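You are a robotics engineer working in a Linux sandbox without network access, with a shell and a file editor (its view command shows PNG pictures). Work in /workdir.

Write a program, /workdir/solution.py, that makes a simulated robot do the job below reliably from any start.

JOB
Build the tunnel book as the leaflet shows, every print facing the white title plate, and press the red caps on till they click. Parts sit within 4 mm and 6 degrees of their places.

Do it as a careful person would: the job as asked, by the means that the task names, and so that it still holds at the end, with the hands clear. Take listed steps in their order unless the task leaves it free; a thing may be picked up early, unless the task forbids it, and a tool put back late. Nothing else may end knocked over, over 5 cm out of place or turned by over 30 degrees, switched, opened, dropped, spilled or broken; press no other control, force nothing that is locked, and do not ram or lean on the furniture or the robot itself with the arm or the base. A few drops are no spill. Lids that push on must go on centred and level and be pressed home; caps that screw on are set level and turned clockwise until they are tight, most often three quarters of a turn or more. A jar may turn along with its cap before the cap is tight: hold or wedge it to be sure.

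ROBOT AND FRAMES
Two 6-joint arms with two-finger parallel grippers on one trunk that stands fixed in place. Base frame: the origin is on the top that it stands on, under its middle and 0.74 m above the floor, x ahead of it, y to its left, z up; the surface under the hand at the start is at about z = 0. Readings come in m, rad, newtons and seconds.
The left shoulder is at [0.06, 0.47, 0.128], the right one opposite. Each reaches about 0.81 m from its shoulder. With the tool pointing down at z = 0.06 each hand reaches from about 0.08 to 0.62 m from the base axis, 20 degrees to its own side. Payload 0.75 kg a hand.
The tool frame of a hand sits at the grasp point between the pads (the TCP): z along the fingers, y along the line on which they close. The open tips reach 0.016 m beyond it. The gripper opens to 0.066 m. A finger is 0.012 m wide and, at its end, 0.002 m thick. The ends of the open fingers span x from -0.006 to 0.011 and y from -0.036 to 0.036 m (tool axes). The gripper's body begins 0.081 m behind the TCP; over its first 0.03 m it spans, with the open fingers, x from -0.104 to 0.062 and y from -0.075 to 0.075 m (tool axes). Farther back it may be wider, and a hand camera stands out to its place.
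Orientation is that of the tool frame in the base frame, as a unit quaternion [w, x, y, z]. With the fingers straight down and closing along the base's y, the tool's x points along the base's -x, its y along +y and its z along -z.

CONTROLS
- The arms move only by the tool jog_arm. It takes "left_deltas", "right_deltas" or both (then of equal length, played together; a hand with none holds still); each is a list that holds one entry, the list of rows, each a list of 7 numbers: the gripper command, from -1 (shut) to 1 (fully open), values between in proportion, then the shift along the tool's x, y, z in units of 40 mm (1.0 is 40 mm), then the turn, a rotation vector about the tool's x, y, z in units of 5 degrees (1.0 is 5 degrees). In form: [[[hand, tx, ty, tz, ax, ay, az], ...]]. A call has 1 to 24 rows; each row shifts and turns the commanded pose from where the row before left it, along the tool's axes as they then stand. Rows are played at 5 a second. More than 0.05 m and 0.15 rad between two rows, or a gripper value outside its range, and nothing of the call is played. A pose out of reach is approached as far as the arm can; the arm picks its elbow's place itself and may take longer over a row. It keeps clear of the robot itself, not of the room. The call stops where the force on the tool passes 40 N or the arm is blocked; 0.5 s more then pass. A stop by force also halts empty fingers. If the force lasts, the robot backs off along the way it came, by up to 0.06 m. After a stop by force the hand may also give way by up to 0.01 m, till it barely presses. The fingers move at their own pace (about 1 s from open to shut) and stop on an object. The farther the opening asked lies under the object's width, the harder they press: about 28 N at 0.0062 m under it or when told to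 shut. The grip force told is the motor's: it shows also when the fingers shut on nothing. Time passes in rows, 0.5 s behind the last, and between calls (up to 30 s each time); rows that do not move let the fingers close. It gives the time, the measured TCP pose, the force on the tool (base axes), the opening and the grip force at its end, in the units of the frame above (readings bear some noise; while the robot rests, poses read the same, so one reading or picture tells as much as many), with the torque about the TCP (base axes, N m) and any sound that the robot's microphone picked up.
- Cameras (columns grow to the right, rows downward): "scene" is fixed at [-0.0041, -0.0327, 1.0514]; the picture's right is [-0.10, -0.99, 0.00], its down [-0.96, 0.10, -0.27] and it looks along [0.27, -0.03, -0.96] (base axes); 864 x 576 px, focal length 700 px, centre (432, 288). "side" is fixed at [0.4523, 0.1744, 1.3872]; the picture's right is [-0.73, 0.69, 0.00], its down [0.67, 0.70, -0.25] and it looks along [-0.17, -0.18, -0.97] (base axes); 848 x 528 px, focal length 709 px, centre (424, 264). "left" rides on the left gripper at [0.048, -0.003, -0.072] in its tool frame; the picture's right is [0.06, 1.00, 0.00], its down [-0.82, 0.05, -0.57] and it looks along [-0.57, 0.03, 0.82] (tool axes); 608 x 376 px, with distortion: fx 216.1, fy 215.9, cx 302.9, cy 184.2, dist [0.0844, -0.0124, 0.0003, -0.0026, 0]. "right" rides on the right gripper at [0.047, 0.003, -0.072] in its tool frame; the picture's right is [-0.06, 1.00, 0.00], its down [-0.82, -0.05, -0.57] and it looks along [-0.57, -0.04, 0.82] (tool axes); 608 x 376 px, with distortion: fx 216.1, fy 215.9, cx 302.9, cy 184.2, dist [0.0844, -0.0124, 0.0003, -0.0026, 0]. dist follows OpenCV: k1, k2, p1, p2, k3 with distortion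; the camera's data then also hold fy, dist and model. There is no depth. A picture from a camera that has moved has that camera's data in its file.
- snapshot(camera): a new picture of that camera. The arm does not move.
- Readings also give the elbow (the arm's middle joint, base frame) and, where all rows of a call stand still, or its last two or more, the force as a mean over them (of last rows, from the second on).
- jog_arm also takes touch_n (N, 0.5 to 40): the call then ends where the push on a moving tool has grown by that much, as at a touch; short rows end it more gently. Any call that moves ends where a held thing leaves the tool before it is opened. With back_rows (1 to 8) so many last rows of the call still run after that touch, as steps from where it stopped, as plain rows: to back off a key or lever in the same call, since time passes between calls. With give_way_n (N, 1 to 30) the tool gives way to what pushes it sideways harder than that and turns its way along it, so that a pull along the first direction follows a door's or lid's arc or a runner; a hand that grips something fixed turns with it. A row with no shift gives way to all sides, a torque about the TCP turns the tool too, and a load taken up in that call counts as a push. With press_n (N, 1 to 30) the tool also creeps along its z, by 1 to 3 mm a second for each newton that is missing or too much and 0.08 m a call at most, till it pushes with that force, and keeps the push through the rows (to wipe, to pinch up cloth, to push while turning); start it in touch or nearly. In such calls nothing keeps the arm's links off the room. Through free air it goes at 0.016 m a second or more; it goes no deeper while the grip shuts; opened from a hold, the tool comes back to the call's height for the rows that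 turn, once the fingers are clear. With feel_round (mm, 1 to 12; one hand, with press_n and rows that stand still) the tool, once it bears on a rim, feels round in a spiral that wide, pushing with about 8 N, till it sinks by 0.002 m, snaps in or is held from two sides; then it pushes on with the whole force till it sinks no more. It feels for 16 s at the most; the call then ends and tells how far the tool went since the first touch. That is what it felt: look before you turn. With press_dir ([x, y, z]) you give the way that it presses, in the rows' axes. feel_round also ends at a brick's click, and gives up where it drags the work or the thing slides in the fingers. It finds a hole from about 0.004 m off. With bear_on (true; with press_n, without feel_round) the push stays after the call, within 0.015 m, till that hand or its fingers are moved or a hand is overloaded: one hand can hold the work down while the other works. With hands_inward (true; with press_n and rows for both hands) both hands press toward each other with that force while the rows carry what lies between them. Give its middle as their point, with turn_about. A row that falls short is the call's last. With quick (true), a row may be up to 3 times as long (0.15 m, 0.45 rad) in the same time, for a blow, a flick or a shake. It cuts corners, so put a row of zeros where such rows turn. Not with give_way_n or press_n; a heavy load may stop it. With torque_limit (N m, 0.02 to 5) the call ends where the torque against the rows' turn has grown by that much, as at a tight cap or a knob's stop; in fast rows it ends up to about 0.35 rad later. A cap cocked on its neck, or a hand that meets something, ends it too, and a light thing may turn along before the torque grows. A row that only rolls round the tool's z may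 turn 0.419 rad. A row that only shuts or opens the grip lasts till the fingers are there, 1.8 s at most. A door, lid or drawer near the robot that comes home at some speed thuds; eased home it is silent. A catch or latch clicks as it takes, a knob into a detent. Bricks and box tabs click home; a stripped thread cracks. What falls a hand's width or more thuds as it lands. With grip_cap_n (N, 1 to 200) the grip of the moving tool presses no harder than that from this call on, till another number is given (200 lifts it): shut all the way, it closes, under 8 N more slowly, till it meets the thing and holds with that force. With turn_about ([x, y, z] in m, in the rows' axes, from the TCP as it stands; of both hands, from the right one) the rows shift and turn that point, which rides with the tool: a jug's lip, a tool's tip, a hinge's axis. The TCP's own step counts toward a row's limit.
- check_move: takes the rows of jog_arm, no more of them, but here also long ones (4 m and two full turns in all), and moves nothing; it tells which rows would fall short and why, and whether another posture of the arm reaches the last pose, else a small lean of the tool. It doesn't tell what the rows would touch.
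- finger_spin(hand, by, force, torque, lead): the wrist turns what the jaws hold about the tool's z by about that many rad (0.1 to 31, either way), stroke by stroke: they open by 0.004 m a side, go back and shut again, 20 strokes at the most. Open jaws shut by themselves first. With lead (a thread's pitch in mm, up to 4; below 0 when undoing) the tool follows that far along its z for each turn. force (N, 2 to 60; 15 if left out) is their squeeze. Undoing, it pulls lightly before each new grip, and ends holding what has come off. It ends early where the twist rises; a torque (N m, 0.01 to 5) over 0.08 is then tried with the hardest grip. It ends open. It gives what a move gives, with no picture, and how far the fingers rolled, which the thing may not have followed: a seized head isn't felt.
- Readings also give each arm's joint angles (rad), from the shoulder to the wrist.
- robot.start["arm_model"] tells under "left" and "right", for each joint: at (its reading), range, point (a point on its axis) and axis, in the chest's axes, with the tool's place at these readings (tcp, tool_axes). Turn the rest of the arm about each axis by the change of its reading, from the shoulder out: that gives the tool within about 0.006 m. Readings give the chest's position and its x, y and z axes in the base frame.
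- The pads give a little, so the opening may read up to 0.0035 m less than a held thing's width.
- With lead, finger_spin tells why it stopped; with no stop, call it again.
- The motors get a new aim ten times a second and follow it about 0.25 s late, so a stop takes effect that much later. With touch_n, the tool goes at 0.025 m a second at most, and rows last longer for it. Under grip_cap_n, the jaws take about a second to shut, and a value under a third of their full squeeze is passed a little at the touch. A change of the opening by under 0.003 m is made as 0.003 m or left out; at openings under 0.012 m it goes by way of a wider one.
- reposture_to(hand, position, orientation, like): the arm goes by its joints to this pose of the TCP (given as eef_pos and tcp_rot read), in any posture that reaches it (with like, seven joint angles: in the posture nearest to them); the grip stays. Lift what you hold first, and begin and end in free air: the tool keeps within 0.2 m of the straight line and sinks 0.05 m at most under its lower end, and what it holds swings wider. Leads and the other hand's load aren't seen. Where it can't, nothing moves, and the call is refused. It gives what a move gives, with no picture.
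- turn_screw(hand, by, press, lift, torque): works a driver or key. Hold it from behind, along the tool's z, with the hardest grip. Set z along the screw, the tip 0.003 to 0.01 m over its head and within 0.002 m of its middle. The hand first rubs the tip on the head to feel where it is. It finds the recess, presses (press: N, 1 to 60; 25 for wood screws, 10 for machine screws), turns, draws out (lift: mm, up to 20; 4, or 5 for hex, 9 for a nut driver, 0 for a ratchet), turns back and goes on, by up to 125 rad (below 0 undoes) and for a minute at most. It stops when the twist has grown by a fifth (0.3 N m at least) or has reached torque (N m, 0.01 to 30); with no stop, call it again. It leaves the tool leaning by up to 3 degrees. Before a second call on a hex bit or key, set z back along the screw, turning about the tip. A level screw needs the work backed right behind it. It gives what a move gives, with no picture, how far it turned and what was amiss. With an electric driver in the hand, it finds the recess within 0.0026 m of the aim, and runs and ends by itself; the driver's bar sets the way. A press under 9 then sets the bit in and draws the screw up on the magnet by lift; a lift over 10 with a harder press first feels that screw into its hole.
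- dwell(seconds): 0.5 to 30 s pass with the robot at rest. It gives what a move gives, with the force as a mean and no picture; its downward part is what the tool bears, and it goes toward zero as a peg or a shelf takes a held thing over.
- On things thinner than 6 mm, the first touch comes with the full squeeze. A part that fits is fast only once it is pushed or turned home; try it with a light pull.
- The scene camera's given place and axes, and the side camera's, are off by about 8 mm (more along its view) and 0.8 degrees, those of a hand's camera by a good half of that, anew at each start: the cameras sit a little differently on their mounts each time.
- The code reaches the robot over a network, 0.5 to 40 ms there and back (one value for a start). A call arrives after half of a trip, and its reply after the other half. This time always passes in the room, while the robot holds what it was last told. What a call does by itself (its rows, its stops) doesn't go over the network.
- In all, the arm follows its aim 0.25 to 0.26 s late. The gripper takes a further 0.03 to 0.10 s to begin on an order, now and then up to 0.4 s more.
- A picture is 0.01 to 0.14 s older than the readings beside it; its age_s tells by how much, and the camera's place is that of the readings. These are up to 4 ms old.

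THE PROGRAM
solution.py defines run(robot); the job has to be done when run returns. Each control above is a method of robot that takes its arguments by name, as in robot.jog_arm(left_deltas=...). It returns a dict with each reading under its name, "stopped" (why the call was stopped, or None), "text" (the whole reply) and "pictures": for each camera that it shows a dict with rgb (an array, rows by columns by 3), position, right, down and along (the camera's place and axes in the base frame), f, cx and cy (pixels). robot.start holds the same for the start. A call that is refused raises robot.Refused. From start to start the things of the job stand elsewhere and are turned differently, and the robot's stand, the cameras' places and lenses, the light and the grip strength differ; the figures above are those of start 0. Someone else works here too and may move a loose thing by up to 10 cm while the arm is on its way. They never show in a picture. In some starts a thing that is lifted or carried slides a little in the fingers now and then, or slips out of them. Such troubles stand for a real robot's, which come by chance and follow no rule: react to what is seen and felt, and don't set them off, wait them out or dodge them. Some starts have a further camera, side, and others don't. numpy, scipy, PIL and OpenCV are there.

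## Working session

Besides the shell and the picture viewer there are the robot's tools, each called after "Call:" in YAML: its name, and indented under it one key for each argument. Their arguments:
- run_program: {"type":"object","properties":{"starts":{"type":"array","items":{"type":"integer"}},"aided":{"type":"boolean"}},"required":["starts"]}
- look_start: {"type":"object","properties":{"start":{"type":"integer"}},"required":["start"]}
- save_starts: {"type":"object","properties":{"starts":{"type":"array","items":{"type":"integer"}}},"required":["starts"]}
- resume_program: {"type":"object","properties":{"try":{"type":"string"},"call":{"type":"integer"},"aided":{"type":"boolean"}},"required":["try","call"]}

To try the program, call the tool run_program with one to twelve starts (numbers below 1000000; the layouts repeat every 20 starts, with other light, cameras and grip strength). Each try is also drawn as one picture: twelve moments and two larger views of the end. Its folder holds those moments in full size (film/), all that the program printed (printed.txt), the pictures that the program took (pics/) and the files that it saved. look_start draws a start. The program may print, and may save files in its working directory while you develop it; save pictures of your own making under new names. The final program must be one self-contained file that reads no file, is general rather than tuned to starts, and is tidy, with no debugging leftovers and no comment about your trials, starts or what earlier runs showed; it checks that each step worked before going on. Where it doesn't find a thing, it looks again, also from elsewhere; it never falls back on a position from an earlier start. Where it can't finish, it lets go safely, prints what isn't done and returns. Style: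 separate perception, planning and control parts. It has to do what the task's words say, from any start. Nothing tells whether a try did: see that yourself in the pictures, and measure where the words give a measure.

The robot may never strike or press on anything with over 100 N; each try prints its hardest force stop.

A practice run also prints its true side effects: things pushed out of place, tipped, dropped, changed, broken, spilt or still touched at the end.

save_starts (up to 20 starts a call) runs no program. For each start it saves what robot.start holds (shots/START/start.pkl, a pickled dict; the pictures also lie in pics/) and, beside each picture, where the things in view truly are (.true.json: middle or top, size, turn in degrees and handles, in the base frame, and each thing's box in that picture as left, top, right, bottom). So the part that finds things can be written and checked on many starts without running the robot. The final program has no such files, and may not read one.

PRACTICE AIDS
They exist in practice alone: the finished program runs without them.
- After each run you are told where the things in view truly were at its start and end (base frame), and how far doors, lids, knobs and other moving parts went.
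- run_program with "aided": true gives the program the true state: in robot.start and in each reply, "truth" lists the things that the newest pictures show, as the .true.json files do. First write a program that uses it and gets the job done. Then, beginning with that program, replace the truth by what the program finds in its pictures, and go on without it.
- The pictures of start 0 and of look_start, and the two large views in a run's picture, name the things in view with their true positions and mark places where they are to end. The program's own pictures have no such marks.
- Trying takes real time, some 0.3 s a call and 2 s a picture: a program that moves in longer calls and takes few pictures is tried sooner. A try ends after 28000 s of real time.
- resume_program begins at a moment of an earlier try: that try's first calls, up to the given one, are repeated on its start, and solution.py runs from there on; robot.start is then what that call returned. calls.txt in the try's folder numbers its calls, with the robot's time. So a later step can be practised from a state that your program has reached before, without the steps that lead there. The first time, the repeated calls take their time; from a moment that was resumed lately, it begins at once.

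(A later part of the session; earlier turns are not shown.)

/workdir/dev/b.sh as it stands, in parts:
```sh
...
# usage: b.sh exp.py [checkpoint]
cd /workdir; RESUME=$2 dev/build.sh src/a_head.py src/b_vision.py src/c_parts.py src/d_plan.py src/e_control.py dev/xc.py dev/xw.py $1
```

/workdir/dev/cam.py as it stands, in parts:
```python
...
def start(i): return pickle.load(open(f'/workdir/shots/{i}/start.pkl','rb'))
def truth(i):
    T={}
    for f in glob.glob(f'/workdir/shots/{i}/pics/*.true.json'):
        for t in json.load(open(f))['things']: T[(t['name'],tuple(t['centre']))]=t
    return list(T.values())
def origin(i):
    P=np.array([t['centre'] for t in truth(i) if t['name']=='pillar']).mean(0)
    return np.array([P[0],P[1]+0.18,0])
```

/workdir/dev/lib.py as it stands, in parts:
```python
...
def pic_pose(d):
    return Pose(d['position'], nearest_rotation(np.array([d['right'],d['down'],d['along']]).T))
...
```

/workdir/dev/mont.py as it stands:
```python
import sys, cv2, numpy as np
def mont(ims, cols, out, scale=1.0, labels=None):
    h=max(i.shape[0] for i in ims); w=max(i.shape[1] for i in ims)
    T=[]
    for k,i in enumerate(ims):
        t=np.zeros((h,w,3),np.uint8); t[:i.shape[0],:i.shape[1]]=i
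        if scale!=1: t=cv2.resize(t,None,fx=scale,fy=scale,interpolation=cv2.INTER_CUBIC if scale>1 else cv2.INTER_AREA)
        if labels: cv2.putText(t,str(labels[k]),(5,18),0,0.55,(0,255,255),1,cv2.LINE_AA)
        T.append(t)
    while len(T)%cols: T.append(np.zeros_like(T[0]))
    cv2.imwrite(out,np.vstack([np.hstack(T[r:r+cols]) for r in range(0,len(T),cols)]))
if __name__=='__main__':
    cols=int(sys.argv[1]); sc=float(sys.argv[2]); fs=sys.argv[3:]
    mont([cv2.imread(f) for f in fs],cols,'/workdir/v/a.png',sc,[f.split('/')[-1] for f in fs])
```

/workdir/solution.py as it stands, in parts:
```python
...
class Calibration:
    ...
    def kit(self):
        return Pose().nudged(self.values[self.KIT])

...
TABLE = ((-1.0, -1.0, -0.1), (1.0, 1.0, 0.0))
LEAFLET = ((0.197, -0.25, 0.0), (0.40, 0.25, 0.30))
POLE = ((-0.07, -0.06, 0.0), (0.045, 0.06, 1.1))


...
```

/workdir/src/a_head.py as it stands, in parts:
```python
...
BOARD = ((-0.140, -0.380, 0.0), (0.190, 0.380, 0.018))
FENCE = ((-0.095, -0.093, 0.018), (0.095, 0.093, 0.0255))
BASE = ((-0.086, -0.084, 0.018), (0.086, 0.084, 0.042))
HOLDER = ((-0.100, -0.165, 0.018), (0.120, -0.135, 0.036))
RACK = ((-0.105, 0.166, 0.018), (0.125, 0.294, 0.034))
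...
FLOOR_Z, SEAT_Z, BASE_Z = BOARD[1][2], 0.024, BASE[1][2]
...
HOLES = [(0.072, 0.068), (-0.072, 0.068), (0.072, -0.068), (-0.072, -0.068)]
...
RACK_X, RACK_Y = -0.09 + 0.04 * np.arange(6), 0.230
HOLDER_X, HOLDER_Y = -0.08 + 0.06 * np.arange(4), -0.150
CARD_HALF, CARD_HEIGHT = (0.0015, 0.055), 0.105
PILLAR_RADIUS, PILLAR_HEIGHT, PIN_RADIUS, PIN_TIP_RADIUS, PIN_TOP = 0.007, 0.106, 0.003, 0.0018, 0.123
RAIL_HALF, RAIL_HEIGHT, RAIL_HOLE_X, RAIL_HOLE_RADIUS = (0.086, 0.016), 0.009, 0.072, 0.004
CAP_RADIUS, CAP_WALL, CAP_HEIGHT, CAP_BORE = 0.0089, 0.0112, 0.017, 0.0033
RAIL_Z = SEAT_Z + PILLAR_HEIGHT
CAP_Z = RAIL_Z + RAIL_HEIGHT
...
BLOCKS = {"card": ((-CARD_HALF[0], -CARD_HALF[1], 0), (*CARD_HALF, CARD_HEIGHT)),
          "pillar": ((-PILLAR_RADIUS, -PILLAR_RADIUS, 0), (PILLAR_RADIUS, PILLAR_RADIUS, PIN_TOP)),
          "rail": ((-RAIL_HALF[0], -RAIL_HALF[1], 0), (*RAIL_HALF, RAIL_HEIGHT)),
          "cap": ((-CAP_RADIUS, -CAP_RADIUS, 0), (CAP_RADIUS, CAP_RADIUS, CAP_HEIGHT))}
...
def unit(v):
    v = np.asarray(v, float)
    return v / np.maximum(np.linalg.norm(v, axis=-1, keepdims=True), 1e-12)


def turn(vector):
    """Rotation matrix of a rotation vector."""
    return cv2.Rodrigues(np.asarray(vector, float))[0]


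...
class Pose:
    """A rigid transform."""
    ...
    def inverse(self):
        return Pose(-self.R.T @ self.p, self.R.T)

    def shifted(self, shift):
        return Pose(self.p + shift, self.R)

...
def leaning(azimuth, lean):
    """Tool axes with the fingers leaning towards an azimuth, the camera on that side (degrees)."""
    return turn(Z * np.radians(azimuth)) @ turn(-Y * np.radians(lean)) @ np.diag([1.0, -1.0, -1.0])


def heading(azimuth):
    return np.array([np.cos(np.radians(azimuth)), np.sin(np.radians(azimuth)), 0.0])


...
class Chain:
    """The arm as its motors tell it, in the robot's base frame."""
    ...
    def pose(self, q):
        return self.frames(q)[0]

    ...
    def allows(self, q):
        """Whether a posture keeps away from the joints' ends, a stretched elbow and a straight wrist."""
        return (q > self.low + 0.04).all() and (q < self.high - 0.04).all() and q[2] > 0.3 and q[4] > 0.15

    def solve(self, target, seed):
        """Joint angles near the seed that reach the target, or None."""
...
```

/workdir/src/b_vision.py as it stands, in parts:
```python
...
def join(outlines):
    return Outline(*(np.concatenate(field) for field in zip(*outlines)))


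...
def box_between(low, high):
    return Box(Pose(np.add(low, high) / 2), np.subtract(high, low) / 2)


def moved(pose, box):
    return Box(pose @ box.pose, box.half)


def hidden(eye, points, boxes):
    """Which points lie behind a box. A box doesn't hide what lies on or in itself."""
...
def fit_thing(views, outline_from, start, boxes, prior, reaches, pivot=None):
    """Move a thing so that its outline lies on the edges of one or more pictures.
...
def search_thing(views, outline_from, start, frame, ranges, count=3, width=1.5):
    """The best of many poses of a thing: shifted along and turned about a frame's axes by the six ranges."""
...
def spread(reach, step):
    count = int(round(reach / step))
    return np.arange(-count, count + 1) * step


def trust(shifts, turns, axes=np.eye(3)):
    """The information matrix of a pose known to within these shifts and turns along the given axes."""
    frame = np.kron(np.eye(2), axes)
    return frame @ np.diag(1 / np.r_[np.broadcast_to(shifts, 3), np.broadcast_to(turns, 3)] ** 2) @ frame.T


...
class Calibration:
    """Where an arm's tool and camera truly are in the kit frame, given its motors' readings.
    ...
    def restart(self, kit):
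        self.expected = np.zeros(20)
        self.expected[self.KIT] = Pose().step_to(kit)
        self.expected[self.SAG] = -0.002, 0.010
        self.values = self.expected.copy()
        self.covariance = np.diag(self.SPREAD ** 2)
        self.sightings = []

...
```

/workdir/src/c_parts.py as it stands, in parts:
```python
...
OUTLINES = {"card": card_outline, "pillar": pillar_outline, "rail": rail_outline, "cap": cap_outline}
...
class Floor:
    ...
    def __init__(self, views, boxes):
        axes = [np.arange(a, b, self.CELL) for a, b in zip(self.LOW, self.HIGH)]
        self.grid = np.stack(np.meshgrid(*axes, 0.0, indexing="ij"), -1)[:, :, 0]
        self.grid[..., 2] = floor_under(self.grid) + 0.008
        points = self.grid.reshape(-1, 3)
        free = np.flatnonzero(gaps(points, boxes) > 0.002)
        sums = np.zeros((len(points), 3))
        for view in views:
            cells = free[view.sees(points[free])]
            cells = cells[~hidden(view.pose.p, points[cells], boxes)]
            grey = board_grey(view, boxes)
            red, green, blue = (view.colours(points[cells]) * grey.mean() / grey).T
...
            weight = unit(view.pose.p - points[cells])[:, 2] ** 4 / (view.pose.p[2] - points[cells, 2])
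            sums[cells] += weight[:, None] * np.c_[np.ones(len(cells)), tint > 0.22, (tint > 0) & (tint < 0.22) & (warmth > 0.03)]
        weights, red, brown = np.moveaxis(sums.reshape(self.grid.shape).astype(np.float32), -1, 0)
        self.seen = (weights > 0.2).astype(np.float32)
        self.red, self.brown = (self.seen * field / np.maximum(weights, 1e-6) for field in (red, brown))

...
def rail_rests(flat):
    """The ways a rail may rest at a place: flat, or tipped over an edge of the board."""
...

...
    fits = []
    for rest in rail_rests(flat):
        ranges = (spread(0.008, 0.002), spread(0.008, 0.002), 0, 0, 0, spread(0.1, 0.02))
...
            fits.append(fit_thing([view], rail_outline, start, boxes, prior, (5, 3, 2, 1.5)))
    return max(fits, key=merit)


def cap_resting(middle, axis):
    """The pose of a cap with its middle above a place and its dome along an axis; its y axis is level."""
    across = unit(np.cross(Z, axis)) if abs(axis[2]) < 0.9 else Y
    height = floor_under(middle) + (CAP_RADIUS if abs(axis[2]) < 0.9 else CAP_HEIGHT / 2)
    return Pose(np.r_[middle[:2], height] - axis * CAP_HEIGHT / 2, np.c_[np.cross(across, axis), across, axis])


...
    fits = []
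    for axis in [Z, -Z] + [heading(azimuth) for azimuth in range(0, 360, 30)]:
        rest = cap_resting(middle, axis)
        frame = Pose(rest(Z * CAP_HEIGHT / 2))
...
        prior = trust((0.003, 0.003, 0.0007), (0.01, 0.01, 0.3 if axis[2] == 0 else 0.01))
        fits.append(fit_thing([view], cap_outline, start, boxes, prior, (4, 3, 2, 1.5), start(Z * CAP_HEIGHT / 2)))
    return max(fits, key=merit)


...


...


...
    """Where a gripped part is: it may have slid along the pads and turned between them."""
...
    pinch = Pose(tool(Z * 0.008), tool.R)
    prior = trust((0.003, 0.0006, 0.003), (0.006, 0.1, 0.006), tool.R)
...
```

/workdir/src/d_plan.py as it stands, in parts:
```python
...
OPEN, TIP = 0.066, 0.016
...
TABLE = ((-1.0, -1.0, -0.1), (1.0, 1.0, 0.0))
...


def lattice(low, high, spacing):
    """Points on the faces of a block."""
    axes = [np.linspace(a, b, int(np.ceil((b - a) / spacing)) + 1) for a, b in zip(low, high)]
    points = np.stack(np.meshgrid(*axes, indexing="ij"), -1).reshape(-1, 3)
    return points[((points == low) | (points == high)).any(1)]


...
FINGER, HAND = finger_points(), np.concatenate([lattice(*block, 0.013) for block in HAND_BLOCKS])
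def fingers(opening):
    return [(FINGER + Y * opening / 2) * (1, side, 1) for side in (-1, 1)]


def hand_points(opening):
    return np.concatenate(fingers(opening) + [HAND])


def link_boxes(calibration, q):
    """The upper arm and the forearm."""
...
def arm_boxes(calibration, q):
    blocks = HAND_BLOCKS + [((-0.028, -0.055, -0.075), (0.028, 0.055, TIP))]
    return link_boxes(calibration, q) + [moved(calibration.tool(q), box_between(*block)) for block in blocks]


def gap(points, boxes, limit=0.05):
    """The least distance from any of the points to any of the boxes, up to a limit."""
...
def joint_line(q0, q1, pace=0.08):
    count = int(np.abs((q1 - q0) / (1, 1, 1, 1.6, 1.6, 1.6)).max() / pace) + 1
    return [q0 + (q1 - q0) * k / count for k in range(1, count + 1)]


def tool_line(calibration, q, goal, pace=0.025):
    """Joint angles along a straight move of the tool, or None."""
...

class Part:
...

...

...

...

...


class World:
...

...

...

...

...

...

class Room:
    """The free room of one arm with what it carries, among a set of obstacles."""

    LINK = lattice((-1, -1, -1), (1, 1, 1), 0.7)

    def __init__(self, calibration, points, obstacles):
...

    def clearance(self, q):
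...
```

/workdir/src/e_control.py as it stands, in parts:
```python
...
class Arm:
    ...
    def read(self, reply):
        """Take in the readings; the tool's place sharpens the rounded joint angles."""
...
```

View /workdir/v/a.png

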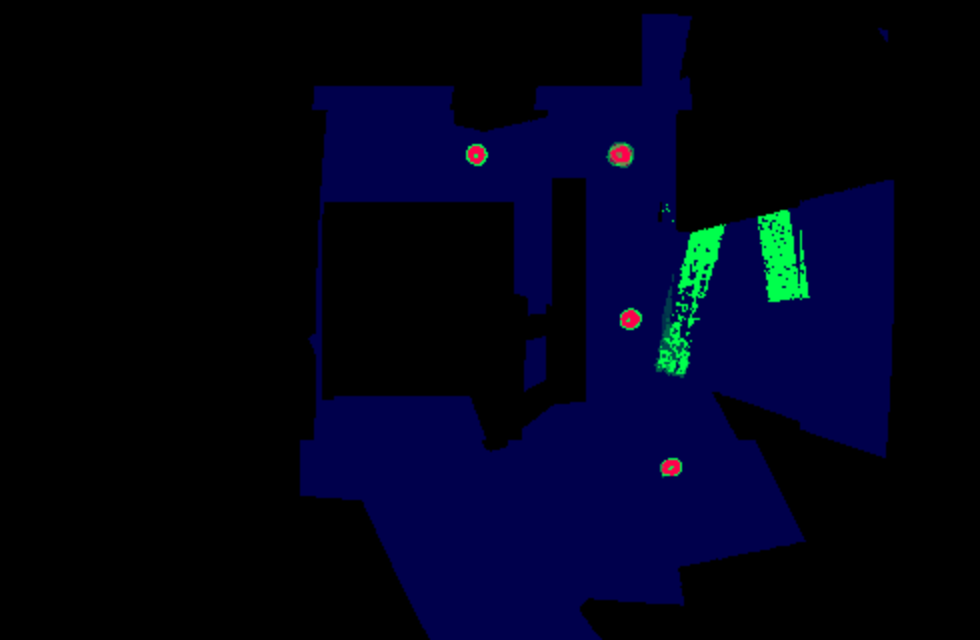

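```bash
cd /workdir; python3 - <<'E'
s=open('src/c_parts.py').read()
s=s.replace("""            tint = (red + blue - 2 * green) / (red + green + blue + 30)
""","""            tint, warmth = np.array([red + blue - 2 * green, red - green]) / (red + green + blue + 30)
""")
s=s.replace("np.c_[np.ones(len(cells)), tint > 0.22, (tint > 0.025) & (tint < 0.22) & (red > 1.15 * blue)]","np.c_[np.ones(len(cells)), tint > 0.22, (tint > 0) & (tint < 0.22) & (warmth > 0.03)]")
s=s.replace('''def see_rail(views, flat, boxes):
    """The pose of a loose rail from close views, given roughly where it lies."""''','''def see_rail(view, flat, boxes):
    """The pose of a loose rail in a close view, given roughly where it lies."""''')
s=s.replace("for start in search_thing(views, rail_outline, rest, rest, ranges, 2, 2.5):","for start in search_thing([view], rail_outline, rest, rest, ranges, 2, 2.5):")
s=s.replace("fits.append(fit_thing(views, rail_outline,","fits.append(fit_thing([view], rail_outline,")
s=s.replace("prior = trust((0.005, 0.005, 0.001), (0.06, 0.02, 0.1), rest.R)","prior = trust((0.005, 0.005, 0.002), (0.06, 0.02, 0.1), rest.R)")
s=s.replace('''def see_cap(views, middle, boxes):
    """The pose of a loose cap from close views: upright, upside down or on its side."""''','''def see_cap(view, middle, boxes):
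    """The pose of a loose cap in a close view from above: upright, upside down or on its side."""''')
s=s.replace("start, = search_thing(views, cap_outline, rest, frame, (spread(0.005, 0.001), spread(0.005, 0.001), 0, 0, 0, 0), 1, 2.5)","start, = search_thing([view], cap_outline, rest, frame, [spread(0.004, 0.001)] * 2 + [0] * 4, 1, 2.5)")
s=s.replace("fits.append(fit_thing(views, cap_outline,","fits.append(fit_thing([view], cap_outline,")
s=s.replace('''def see_in_hand(views, tool, kind, held, boxes=()):
    """Where a gripped part is: it may have slid along the pads and turned between them."""
    outline_from = OUTLINES[kind]
''','''def see_again(view, kind, pose, boxes):
    """The pose of a loose part that ought to lie within a few millimetres of where it was seen."""
    ranges = [spread(0.004, 0.001)] * 2 + [0] * 4
    prior = trust((0.003, 0.003, 0.001), (0.01, 0.01, 0.02))
    starts = [pose] + search_thing([view], OUTLINES[kind], pose, Pose(pose.p), ranges, 2)
    return max((fit_thing([view], OUTLINES[kind], start, boxes, prior, (4, 3, 2, 1.5)) for start in starts), key=merit)


def squared(held):
    """A pose in the hand, set midway between the pads and parallel to them."""
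    across = held.R[:, np.abs(held.R[1]).argmax()]
    return Pose(held.p * (1, 0, 1), turn(np.cross(across * np.sign(across[1]), Y)) @ held.R)


def see_in_hand(views, tool, kind, held, boxes):
    """Where a gripped part is: it may have slid along the pads and turned between them."""
    outline_from, held = OUTLINES[kind], squared(held)
''')
open('src/c_parts.py','w').write(s)

s=open('src/d_plan.py').read()
s=s.replace('''LEAFLET = ((0.197, -0.25, 0.0), (0.40, 0.25, 0.30))
POLE = ((-0.07, -0.06, 0.0), (0.045, 0.06, 1.1))
''','''LEAFLET = moved(Pose((0.21, 0, 0), turn(0.5 * Y)), box_between((0, -0.22, 0), (0.15, 0.22, 0.33)))
TRUNK = [((-0.052, -0.052, 0), (0.052, 0.052, 0.05)), ((-0.05, -0.042, 0), (0.042, 0.042, 0.11)),
         ((-0.15, -0.03, 0), (0.03, 0.03, 1.1))]
''')
s=s[:s.index('class Room:')]
s+='''class Part:
    """A piece of the kit, and where it was last seen."""

    def __init__(self, kind, pose, name=None):
        self.kind, self.pose, self.name = kind, pose, name or kind
        self.built = False

    def box(self):
        return moved(self.pose, box_between(*BLOCKS[self.kind]))

    def middle(self):
        return self.box().pose.p

    def points(self):
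        return lattice(*BLOCKS[self.kind], 0.01)


class World:
    """What stands where, as boxes in the kit frame."""

    def __init__(self, arms):
        self.arms = arms
        self.parts = [Part("card", Pose((x, RACK_Y, FLOOR_Z))) for x in RACK_X]
        self.parts += [Part("pillar", Pose((x, HOLDER_Y, FLOOR_Z))) for x in HOLDER_X]

    def other(self, arm):
        return self.arms[arm is self.arms[0]]

    def of_kind(self, kind, built):
        return [part for part in self.parts if part.kind == kind and part.built == built]

    def standing(self, arm, *without):
        """The fixtures, the trunk and the parts that no hand holds."""
        absent = without + tuple(arm.load for arm in self.arms)
        base_top = box_between((*BASE[0][:2], BASE_Z - 0.0002), BASE[1])
        return ([box_between(*block) for block in (FENCE, BASE, HOLDER, RACK)] + [base_top, LEAFLET]
                + [moved(arm.calibration.kit().inverse(), box_between(*block)) for block in TRUNK]
                + [part.box() for part in self.parts if part not in absent])

    def around(self, arm, *without):
        """All that may be in the way of an arm or its camera, but for board and table."""
        other = self.other(arm)
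        return self.standing(arm, *without) + arm_boxes(other.calibration, other.q)

    def empty(self, kind, places):
        """Those slots (x) or holes (x, y) of the base in which no part stands."""
        taken = [part.pose.p for part in self.of_kind(kind, True)]
        return [place for place in places if all(np.abs(p[:np.size(place)] - place).max() > 0.01 for p in taken)]


FLOORS = [box_between(*block) for block in (TABLE, BOARD)]
SUNK_FLOORS = [moved(Pose(-0.004 * Z), box) for box in FLOORS]
FINISHED_BOOK = box_between((-0.086, -0.084, 0), (0.086, 0.084, CAP_Z + CAP_HEIGHT))


class Room:
    """The free room of one arm with what it carries, among a set of obstacles."""

    LINK = lattice((-1, -1, -1), (1, 1, 1), 0.7)

    def __init__(self, calibration, points, obstacles):
        self.calibration, self.points, self.obstacles = calibration, points, obstacles + FLOORS

    def clearance(self, q):
        forearm = link_boxes(self.calibration, q)[1]
        return gap(np.r_[self.calibration.tool(q)(self.points), forearm.pose(self.LINK * forearm.half)], self.obstacles)

    def free(self, a, b, least):
        """Whether the straight way of the joints between two postures keeps its distance."""
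        return all(self.clearance(q) >= least for q in joint_line(a, b, 0.035))

    def raised(self, q, lift):
        """A path up by so much, drawn in towards the shoulder if the arm's reach needs it."""
        tool = self.calibration.tool(q)
        inward = unit((self.calibration.kit().inverse()(self.calibration.chain.points[0]) - tool.p) * (1, 1, 0))
        for back in (0, 0.4, 0.8):
            path = tool_line(self.calibration, q, tool.shifted(lift * (Z + back * inward))) if lift else [q]
            if path:
                return path
        return None

    def over_the_top(self, start, goal, least):
        """The lowest way up, across and down, as three legs; or None."""
        heights = [self.calibration.tool(q).p[2] for q in (start, goal)]
        for level in (0, 0.08, 0.13, 0.18, 0.23, 0.28, 0.34):
            up, down = (self.raised(q, max(0, level - height)) for q, height in zip((start, goal), heights))
            if up and down and min(map(self.clearance, up + down)) >= 0.6 * least:
                if self.free(up[-1], down[-1], min(0.02, 0.9 * self.clearance(up[-1]), 0.9 * self.clearance(down[-1]))
                             if level else 0.02) and min(self.clearance(up[-1]), self.clearance(down[-1])) > 0.012:
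                    return [up, joint_line(up[-1], down[-1]), down[-2::-1] + [goal]]
        return None

    def detour(self, start, goal, least):
        """A way by random postures, grown from both ends until they meet; or None."""
        chance = np.random.default_rng(0)
        trees = [[[start]], [[goal]]]
        for count in range(400):
            tree, far = trees[count % 2], trees[1 - count % 2]
            route = tree[chance.integers(len(tree))]
            q = route[-1] + chance.normal(size=6) * chance.choice((0.05, 0.15, 0.3))
            if not (self.calibration.chain.allows(q) and self.clearance(q) > 1.5 * least and self.free(route[-1], q, least)):
                continue
            tree.append(route + [q])
            nearest = min(far, key=lambda other: np.abs(other[-1] - q).sum())
            if self.free(q, nearest[-1], least):
                stops = (tree[-1] + nearest[::-1])[::1 - 2 * (count % 2)]
                legs = []
                while len(stops) > 1:
                    k = max(k for k in range(1, len(stops)) if k == 1 or self.free(stops[0], stops[k], least))
                    legs.append(joint_line(stops[0], stops[k], 0.04))
                    stops = stops[k:]
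                return legs
        return None

    def path(self, start, goal):
        """Joint angles from one posture to another that keep their distance, with a halt at each corner; or None."""
        least = min(0.012, self.clearance(start) - 0.001, self.clearance(goal) - 0.001)
        legs = self.over_the_top(start, goal, least) or self.detour(start, goal, least)
        return legs and [q for leg in legs for q in leg + leg[-1:] * (len(leg) > 1)]


def ease(arm, tool, opening, obstacles, rise=0.04):
    """How comfortably an arm holds its tool at a pose and rises from it: 1 at best, 0 where it can't."""
    if tool.R[2, 2] > -0.68:
        return 0.0
    q = arm.calibration.solve(tool)
    top = q if q is None else arm.calibration.solve(tool.shifted(rise * Z), q)
    if top is None or abs(top[5] - q[5]) > 1:
        return 0.0
    tips = tool(np.concatenate(fingers(opening)))
    if gap(tips, FLOORS) < 0.0005:
        return 0.0
    tips = np.concatenate([tips + lift * rise * Z for lift in (0, 0.5, 1)])
    body = Room(arm.calibration, HAND, obstacles)
    return max(0.0, min(1.0, gap(tips, obstacles + SUNK_FLOORS) / 0.0055, min(body.clearance(q), body.clearance(top)) / 0.016,
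                        (top[2] - 0.2) / 0.35, (3.1 - abs(q[5])) / 0.25))


def viewpoints(arm, target, distance, azimuths, obstacles):
    """Tool poses from which the camera looks down on a point, above the fingers in its picture; the best first."""
    found = []
    for farther, lean in [(farther, lean) for farther in (0, 0.04, 0.09) for lean in (10, 25, 40)]:
        for azimuth in azimuths:
            axes = leaning(azimuth, lean)
            sight = axes @ arm.calibration.mount.R @ unit((0, -0.47, 1))
            tool = Pose(target - (distance + farther) * sight - axes @ arm.calibration.mount.p, axes)
            if not hidden(target - (distance + farther) * sight, np.array([target]), obstacles)[0]:
                if ease(arm, tool, OPEN, obstacles, 0) > 0.9 and gap(tool(hand_points(OPEN)), obstacles + FLOORS) > 0.012:
                    roll = abs(arm.calibration.solve(tool)[5] - arm.q[5])
                    found.append((25 * farther + lean / 15 + 0.2 * roll, tool))
        if len(found) > 3:
            break
    return [tool for _, tool in sorted(found, key=lambda entry: entry[0])]


# --------------------------------------------------------------------------------------
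# Grasps, and transfers of the loose parts
# --------------------------------------------------------------------------------------

WIDTHS = {"card": 2 * CARD_HALF[0], "pillar": 2 * PILLAR_RADIUS, "rail": 2 * RAIL_HALF[1], "cap": 2 * CAP_RADIUS}
OPENINGS = {"card": 0.020, "pillar": 0.032, "rail": 0.044, "cap": 0.030}
SPINS = {"rail": [Pose(R=turn(Z * angle)) for angle in (0, np.pi)],
         "cap": [Pose(R=turn(Z * angle)) for angle in np.radians(np.arange(0, 360, 20))]}
Transfer = namedtuple("Transfer", "ease arm grasp source place")


def tip_grasp(lean, along=0.0, spare=0.002):
    """The tool's pose on a low part that it holds by its fingertips, which end just above the part's bottom."""
    axes = leaning(0, lean)
    height = spare + 0.004 * abs(axes[2, 2]) + 0.006 * abs(axes[2, 0]) if abs(lean) < 45 else 0.008
    return Pose((along, 0, height) - axes[:, 2] * (TIP - 0.004), axes)


FITTING_GRASPS = {"rail": [tip_grasp(lean) for lean in (0, 15, 30)], "cap": [tip_grasp(lean) for lean in (0, 15, 25, 35)]}
CARRYING_GRASPS = {"rail": [tip_grasp(lean, along, spare) for spare in (0.002, 0.004) for along in (0, 0.025, -0.025)
                            for lean in (0, 15, 30, -15)],
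                   "cap": [tip_grasp(lean) for lean in (0, 20, 35, -20, 50, -50, 140, -140, 90, 70, 110, 180)]}


class Mover:
    """Works out how a loose part gets to its seat: at once, or by way of a place on the table in front of the board."""

    GOOD, FAIR = 0.85, 0.3

    def __init__(self, world, part):
        self.world, self.part, self.kind = world, part, part.kind
        self.known = {}

    def best(self, arm, grasp, poses, extra=()):
        """The easiest of some poses of the part for a grasp, with its ease."""
        key = (arm.side, id(grasp), len(extra), np.array([np.c_[pose.R, pose.p] for pose in poses]).tobytes())
        if key not in self.known:
            obstacles = self.world.standing(arm, self.part) + list(extra)
            level = [pose for pose in poses if self.kind == "rail" or abs(pose.R[2, 1]) < 0.1]
            eases = [ease(arm, pose @ grasp, OPENINGS[self.kind], obstacles) for pose in level]
            rolls = [abs(arm.calibration.solve(pose @ grasp)[5]) if value else 0 for pose, value in zip(level, eases)]
            choice = np.argmax(np.subtract(eases, 0.01 * np.array(rolls))) if level else None
            self.known[key] = (eases[choice], level[choice]) if level else (0.0, None)
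        return self.known[key]

    def transfer(self, grasps, source, places, extra=()):
        """The first good transfer by either arm from a pose to one of the places, else the best that is fair."""
        fair = []
        for grasp in grasps:
            for arm in self.world.arms:
                taking, spun = self.best(arm, grasp, [source @ spin for spin in SPINS[self.kind]], extra)
                if taking >= self.FAIR:
                    giving, place = self.best(arm, grasp, places)
                    fair.append(Transfer(min(taking, giving), arm, grasp, spun, place))
                    if fair[-1].ease >= self.GOOD:
                        return fair[-1]
        return max((transfer for transfer in fair if transfer.ease >= self.FAIR), key=lambda t: t.ease, default=None)

    def direct(self, source, seat, extra=()):
        if source.R[2, 2] < 0.995:
            return None
        return self.transfer(FITTING_GRASPS[self.kind], source, [seat @ spin for spin in SPINS[self.kind]], extra)

    def spots(self):
        """Free places for the part on the table in front of the board."""
        arm = self.world.arms[0]
        obstacles = self.world.standing(arm, self.part) + [box_between(*BOARD)]
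        middle = arm.calibration.kit().inverse().p[1]
        if self.kind == "rail":
            spots = [Pose((x, middle + y, 0), turn(Z * np.pi / 2)) for y in (0.03, 0.06, 0, 0.09, -0.04, -0.08, -0.15)
                     for x in (-0.185, -0.2, -0.175)]
        else:
            spots = [Pose((x, middle + y, 0)) for y in (-0.13, -0.17, 0.15, 0.19, 0.11, -0.09, -0.05, 0.05, 0, -0.21)
                     for x in (-0.185, -0.225)]
        return [spot for spot in spots if gap(spot(self.part.points()), obstacles) > 0.017]

    def settings(self, rest):
        """Poses in which to let go of the part so that it comes to rest as given."""
        tilts = (0,) if self.kind == "rail" else np.radians((0, 10, -10))
        return [(rest @ spin @ Pose(R=turn(Y * tilt))).shifted(Z * (0.0005 + 0.01 * abs(tilt)))
                for tilt in tilts for spin in SPINS[self.kind]]

    def relay(self, seat):
        """A transfer that brings the part nearer to a pose from which it can be fitted; or None."""
        grasps, source = CARRYING_GRASPS[self.kind], self.part.pose
        spots = [spot for spot in self.spots() if np.linalg.norm(spot.p - source.p) > 0.01 or source.R[2, 2] < 0.9]
        for least in (self.GOOD, self.FAIR):
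            for spot in spots:
                there = self.transfer(grasps, source, self.settings(spot))
                onward = there and self.direct(spot, seat)
                if onward and onward.ease >= least:
                    return there
        if source.R[2, 2] > 0.9 or self.kind == "rail":
            return next(filter(None, (self.transfer(grasps, source, self.settings(spot)) for spot in spots)), None)
        for spot in spots:
            for azimuth in range(0, 360, 45):
                lying = cap_resting(spot.p, heading(azimuth))
                there = self.transfer(grasps, source, self.settings(lying))
                onward = there and self.transfer(grasps, lying, self.settings(spot))
                if onward and onward.ease >= self.GOOD:
                    return there
        return None
'''
open('src/d_plan.py','w').write(s)
E
cat > dev/t_plan.py <<'E'
exec(open('/workdir/dev/lib.py').read())
from cam import origin, truth, start
class FakeArm:
    def __init__(s,st,side,o):
        s.side=side; s.load=None; s.chain=Chain(st,side); s.q=s.chain.zero.copy()
        s.calibration=Calibration(s.chain,s.chain.pose(s.q).inverse()@pic_pose(st['pictures'][side])); s.calibration.restart(Pose(o))
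def true_parts(i,o):
    out=[]
    for t in truth(i):
        c=np.array(t['centre'])-o
        if 'rail' in t['name']:
            flat=Pose(c,turn(Z*np.radians(t['yaw']+90))); rests=rail_rests(flat)
            p=min(rests,key=lambda r:abs(np.degrees(np.arccos(min(1,r.R[2,2])))-t['tilt'])+100*abs(r.p[2]+0.0045-c[2]))
            out.append(Part('rail',p))
        if 'cap' in t['name']:
            out.append(Part('cap',cap_resting(c,Z if t['tilt']<30 else -Z if t['tilt']>150 else heading(t['yaw']))))
    return out
def show(t):
    if not t: return 'None'
    T=t.source@t.grasp; P=t.place@t.grasp
    f=lambda T:'%d/%d'%(np.degrees(np.arctan2(T.R[1,1],T.R[0,1]))+90,np.degrees(np.arccos(-T.R[2,2])))
    return '%s %.2f %s>%s'%(t.arm.side[0],t.ease,f(T),f(P))
if __name__=='__main__':
  for i in map(int,sys.argv[1:]):
    st=start(i); o=origin(i)+(-0.01,-0.03,0); arms=[FakeArm(st,s,o) for s in('left','right')]
    W=World(arms); loose=true_parts(i,o); W.parts+=loose
    seats={'rail':[Pose((0,y,RAIL_Z)) for y in(0.068,-0.068)],'cap':[Pose((*h,CAP_Z)) for h in HOLES[::3]]}
    print('start',i,o)
    for p in loose:
        t0=time.time(); M=Mover(W,p); s=[]
        for seat in seats[p.kind]:
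            d=M.direct(p.pose,seat,[FINISHED_BOOK])
            if d and d.ease>0.5: s.append('D '+show(d))
            else:
                r=M.relay(seat); s.append('R '+show(r)+(' at %s up %.1f'%((r.place.p[:2]*1e3).round(),r.place.R[2,2]) if r else ''))
        print('  ',p.kind,(p.pose.p*1e3).round(),'%.2f'%p.pose.R[2,2],' | '.join(s),'%.1fs'%(time.time()-t0))
E
python3 dev/t_plan.py 12 14 2 7
```

```text
start 12 [0.34 0.02 0.  ]
   rail [   0. -272.   18.] 1.00 R r 1.00 0/14>270/14 at [-185.   10.] up 1.0 | D r 1.00 0/14>180/14 0.2s
   rail [  68. -383.   16.] 0.80 R r 1.00 194/36>270/0 at [-185.   10.] up 1.0 | R r 1.00 194/36>270/0 at [-185.   10.] up 1.0 0.1s
   cap [  22. -232.   18.] 1.00 D r 0.91 100/35>80/35 | D r 1.00 120/0>239/0 0.9s
   cap [-183. -232.    9.] 0.00 R r 1.00 63/19>90/29 at [-185. -158.] up 0.2 | R r 1.00 63/19>90/29 at [-185. -158.] up 0.2 0.9s
   cap [ 135. -143.   18.] 1.00 R r 0.36 -20/19>260/10 at [-185. -150.] up 1.0 | R r 0.36 -20/19>260/10 at [-185. -150.] up 1.0 1.7s
   cap [ 170. -212.   18.] 1.00 D r 1.00 100/35>80/35 | D r 1.00 -80/0>239/0 0.8s
start 14 [0.28 0.02 0.  ]
   rail [ 102. -246.   18.] 1.00 R r 0.81 177/0>270/0 at [-185.   40.] up 1.0 | D r 0.86 177/0>180/0 1.0s
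   rail [   3. -390.   16.] 0.98 R r 0.81 227/12>270/0 at [-185.   40.] up 1.0 | R r 0.81 227/12>270/0 at [-185.   40.] up 1.0 1.0s
   cap [ -62. -242.   18.] 1.00 D r 1.00 160/35>20/35 | D r 1.00 120/0>260/0 0.8s
   cap [-182. -171.    0.] 1.00 D l 0.86 260/15>100/14 | D r 1.00 -80/0>260/0 0.4s
   cap [ 183. -128.   18.] 1.00 R r 0.96 -20/0>-80/10 at [-225. -150.] up 1.0 | R r 0.96 -20/0>-80/10 at [-225. -150.] up 1.0 1.2s
   cap [ 130. -107.   18.] 1.00 R r 0.94 -80/19>160/29 at [-225. -150.] up 1.0 | R r 0.94 -80/19>160/29 at [-225. -150.] up 1.0 1.3s
start 2 [ 0.34 -0.08  0.  ]
   rail [   0. -272.   18.] 1.00 D r 1.00 180/0>180/0 | D r 1.00 180/0>180/0 0.0s
   rail [  96. -360.   18.] 1.00 D r 1.00 182/0>180/0 | D r 1.00 182/0>180/0 0.0s
   cap [-175. -207.    0.] 1.00 D r 1.00 -80/14>20/14 | D r 1.00 239/0>239/0 0.5s
   cap [-129. -244.   18.] 1.00 D r 1.00 -80/14>20/14 | D r 1.00 200/0>239/0 0.5s
   cap [ 143. -133.   18.] 1.00 D r 0.55 120/25>0/25 | D r 0.55 120/25>239/25 0.9s
   cap [ 177. -197.   18.] 1.00 D r 1.00 80/14>20/14 | D r 1.00 140/0>239/0 0.4s
start 7 [0.34 0.02 0.  ]
   rail [   0. -272.   18.] 1.00 R r 1.00 180/0>270/0 at [-185.   10.] up 1.0 | D r 1.00 180/0>180/0 0.1s
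   rail [   0. -338.   18.] 1.00 R r 1.00 180/0>270/0 at [-185.   10.] up 1.0 | D r 1.00 180/0>180/0 0.1s
   cap [-176. -240.    0.] 1.00 D r 1.00 100/35>80/35 | D r 1.00 -80/0>239/0 0.8s
   cap [-179. -218.   17.] -1.00 R r 0.88 100/40>90/39 at [-185. -158.] up -0.2 | R r 0.88 100/40>90/39 at [-185. -158.] up -0.2 1.1s
   cap [ 146. -164.   18.] 1.00 D r 1.00 100/35>80/35 | D r 0.97 100/25>200/25 0.8s
   cap [153. -89.  18.] 1.00 R l 1.00 -80/35>260/35 at [-185. -150.] up 1.0 | R l 1.00 -80/35>260/35 at [-185. -150.] up 1.0 1.6s
```

```bash
cd /workdir; ls; wc -l src/* dev/*; cat src/a_head.py
```

```text
dev
pics
runs
shots
solution.py
src
start0
v
   173 src/a_head.py
   407 src/b_vision.py
   241 src/c_parts.py
   347 src/d_plan.py
   110 src/e_control.py
  1154 dev/D.pkl
    36 dev/G.pkl
     3 dev/b.sh
   157 dev/ba.py
     5 dev/build.sh
    33 dev/cam.py
    32 dev/kin.py
     1 dev/last.sh
    41 dev/lib.py
    43 dev/lib0.py
    14 dev/mont.py
    13 dev/t1.py
     9 dev/t_arm.py
    34 dev/t_arm2.py
    19 dev/t_ba.py
    10 dev/t_fing.py
    17 dev/t_hand.py
    15 dev/t_kp.py
    26 dev/t_lag.py
    36 dev/t_plan.py
    24 dev/t_q.py
    13 dev/t_ramp.py
    16 dev/t_search.py
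    51 dev/x1.py
    26 dev/x2.py
    36 dev/x3.py
    39 dev/x4.py
    42 dev/x5.py
    45 dev/xc.py
    35 dev/xw.py
    46 dev/z_dev.py
  3349 total
"""Builds the tunnel book: six cards, four pillars, two rails and four caps.

All work is done in the kit frame: its origin lies on the table under the middle of the
slotted base, x points from the title plate to the back, y to the left and z up. Each arm
calibrates its joints and its hand camera against the kit and is steered in that frame.

Parts: geometry, perception, planning, control, and the job itself.
"""
from collections import namedtuple

import cv2
import numpy as np
from scipy.optimize import linear_sum_assignment
from scipy.spatial.transform import Rotation

# ======================================================================================
# Geometry: the kit's dimensions (m), rigid transforms and the arm's chain
# ======================================================================================

BOARD = ((-0.140, -0.380, 0.0), (0.190, 0.380, 0.018))
FENCE = ((-0.095, -0.093, 0.018), (0.095, 0.093, 0.0255))
BASE = ((-0.086, -0.084, 0.018), (0.086, 0.084, 0.042))
HOLDER = ((-0.100, -0.165, 0.018), (0.120, -0.135, 0.036))
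RACK = ((-0.105, 0.166, 0.018), (0.125, 0.294, 0.034))
PLATE = ((-0.081, -0.030), (-0.065, 0.030))
FLOOR_Z, SEAT_Z, BASE_Z = BOARD[1][2], 0.024, BASE[1][2]
SLOT_X = 0.055 - 0.022 * np.arange(6)
SLOT_HALF, SLOT_CHAMFER = (0.002, 0.0556), 0.0014
HOLES = [(0.072, 0.068), (-0.072, 0.068), (0.072, -0.068), (-0.072, -0.068)]
HOLE_RADIUS = 0.00705
RACK_X, RACK_Y = -0.09 + 0.04 * np.arange(6), 0.230
HOLDER_X, HOLDER_Y = -0.08 + 0.06 * np.arange(4), -0.150

CARD_HALF, CARD_HEIGHT = (0.0015, 0.055), 0.105
PILLAR_RADIUS, PILLAR_HEIGHT, PIN_RADIUS, PIN_TIP_RADIUS, PIN_TOP = 0.007, 0.106, 0.003, 0.0018, 0.123
RAIL_HALF, RAIL_HEIGHT, RAIL_HOLE_X, RAIL_HOLE_RADIUS = (0.086, 0.016), 0.009, 0.072, 0.004
CAP_RADIUS, CAP_WALL, CAP_HEIGHT, CAP_BORE = 0.0089, 0.0112, 0.017, 0.0033
RAIL_Z = SEAT_Z + PILLAR_HEIGHT
CAP_Z = RAIL_Z + RAIL_HEIGHT

# Each part's own frame has its origin under its middle, and its axes as they lie in the finished book.
BLOCKS = {"card": ((-CARD_HALF[0], -CARD_HALF[1], 0), (*CARD_HALF, CARD_HEIGHT)),
          "pillar": ((-PILLAR_RADIUS, -PILLAR_RADIUS, 0), (PILLAR_RADIUS, PILLAR_RADIUS, PIN_TOP)),
          "rail": ((-RAIL_HALF[0], -RAIL_HALF[1], 0), (*RAIL_HALF, RAIL_HEIGHT)),
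          "cap": ((-CAP_RADIUS, -CAP_RADIUS, 0), (CAP_RADIUS, CAP_RADIUS, CAP_HEIGHT))}

# The cards in the leaflet's order, from the back slot to the title plate; colours are relative to the board's grey.
PRINTS = {"orange": (1.70, 0.94, 0.38), "purple": (0.70, 0.47, 0.84), "blue": (0.60, 0.73, 1.20),
          "teal": (0.45, 0.88, 0.80), "green": (0.65, 0.95, 0.50), "black": (0.45, 0.40, 0.34)}

X, Y, Z = np.eye(3)


def unit(v):
    v = np.asarray(v, float)
    return v / np.maximum(np.linalg.norm(v, axis=-1, keepdims=True), 1e-12)


def turn(vector):
    """Rotation matrix of a rotation vector."""
    return cv2.Rodrigues(np.asarray(vector, float))[0]


def turn_vector(matrix):
    sine = np.array([matrix[2, 1] - matrix[1, 2], matrix[0, 2] - matrix[2, 0], matrix[1, 0] - matrix[0, 1]]) / 2
    cosine = (np.trace(matrix) - 1) / 2
    if cosine < -0.99:
        return Rotation.from_matrix(matrix).as_rotvec()
    return sine / np.sinc(np.arctan2(np.sqrt(sine @ sine), cosine) / np.pi)


def nearest_rotation(matrix):
    u, _, vt = np.linalg.svd(matrix)
    return u @ vt


class Pose:
    """A rigid transform."""

    def __init__(self, p=(0, 0, 0), R=np.eye(3)):
        self.p, self.R = np.array(p, float), np.array(R, float)

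    def __matmul__(self, other):
        return Pose(self.p + self.R @ other.p, self.R @ other.R)

    def __call__(self, points):
        return np.asarray(points, float) @ self.R.T + self.p

    def inverse(self):
        return Pose(-self.R.T @ self.p, self.R.T)

    def shifted(self, shift):
        return Pose(self.p + shift, self.R)

    def nudged(self, step):
        """Shifted by step[:3] and turned about its own origin by step[3:], in outer axes."""
        return Pose(self.p + step[:3], turn(step[3:]) @ self.R)

    def step_to(self, other):
        return np.r_[other.p - self.p, turn_vector(other.R @ self.R.T)]


def leaning(azimuth, lean):
    """Tool axes with the fingers leaning towards an azimuth, the camera on that side (degrees)."""
    return turn(Z * np.radians(azimuth)) @ turn(-Y * np.radians(lean)) @ np.diag([1.0, -1.0, -1.0])


def heading(azimuth):
    return np.array([np.cos(np.radians(azimuth)), np.sin(np.radians(azimuth)), 0.0])


def floor_under(points):
    """The height of board or table under points."""
    points = np.asarray(points, float)[..., :2]
    return FLOOR_Z * ((points > BOARD[0][:2]) & (points < BOARD[1][:2])).all(-1)


class Chain:
    """The arm as its motors tell it, in the robot's base frame."""

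    USED = [0, 1, 3, 4, 5, 6]

    def __init__(self, start, side):
        model = start["arm_model"][side]
        chest = Pose(start["chest position"], nearest_rotation(np.array(start["chest axes"]).T))
        self.zero = np.array(model["at"])[self.USED]
        self.low, self.high = np.array(model["range"])[self.USED].T
        self.points = chest(np.array(model["point"])[self.USED])
        self.axes = unit(np.array(model["axis"])[self.USED] @ chest.R.T)
        self.tool = chest @ Pose(model["tcp"], nearest_rotation(np.array(model["tool_axes"]).T))

    def frames(self, q):
        """The tool's pose, and a point and the axis of each joint."""
        R, t = np.eye(3), np.zeros(3)
        points, axes = np.empty((6, 3)), np.empty((6, 3))
        for j in range(6):
            points[j], axes[j] = R @ self.points[j] + t, R @ self.axes[j]
            R = R @ turn(self.axes[j] * (q[j] - self.zero[j]))
            t = points[j] - R @ self.points[j]
        return Pose(t, R) @ self.tool, points, axes

    def pose(self, q):
        return self.frames(q)[0]

    def jacobian(self, q):
        tool, points, axes = self.frames(q)
        return tool, np.vstack([np.cross(axes, tool.p - points).T, axes.T])

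    def usual_posture(self, target):
        """A first guess for a target: elbow up and wrist bent down."""
        q = np.array([self.zero[0], 0.2, 1.3, 0.0, 1.2, 0.0])
        now, wanted = (point - self.points[0] for point in (self.points[4], target((0, 0, -0.2))))
        q[0] += np.arctan2(np.cross(now, wanted) @ self.axes[0], now[:2] @ wanted[:2])
        roll = self.pose(q).R.T @ target.R
        q[5] = np.arctan2(roll[1, 0] - roll[0, 1], roll[0, 0] + roll[1, 1]) * np.sign(self.axes[5] @ self.tool.R[:, 2])
        return q

    def allows(self, q):
        """Whether a posture keeps away from the joints' ends, a stretched elbow and a straight wrist."""
        return (q > self.low + 0.04).all() and (q < self.high - 0.04).all() and q[2] > 0.3 and q[4] > 0.15

    def solve(self, target, seed):
        """Joint angles near the seed that reach the target, or None."""
        q = np.array(seed, float)
        for _ in range(25):
            tool, jacobian = self.jacobian(q)
            miss = tool.step_to(target)
            if np.abs(miss).max() < 1e-6:
                q[5] = (q[5] + np.pi) % (2 * np.pi) - np.pi
                return q
            step = jacobian.T @ np.linalg.solve(jacobian @ jacobian.T + 1e-5 * np.eye(6), miss)
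            q += step * min(1.0, 0.35 / np.abs(step).max())
        return None
```

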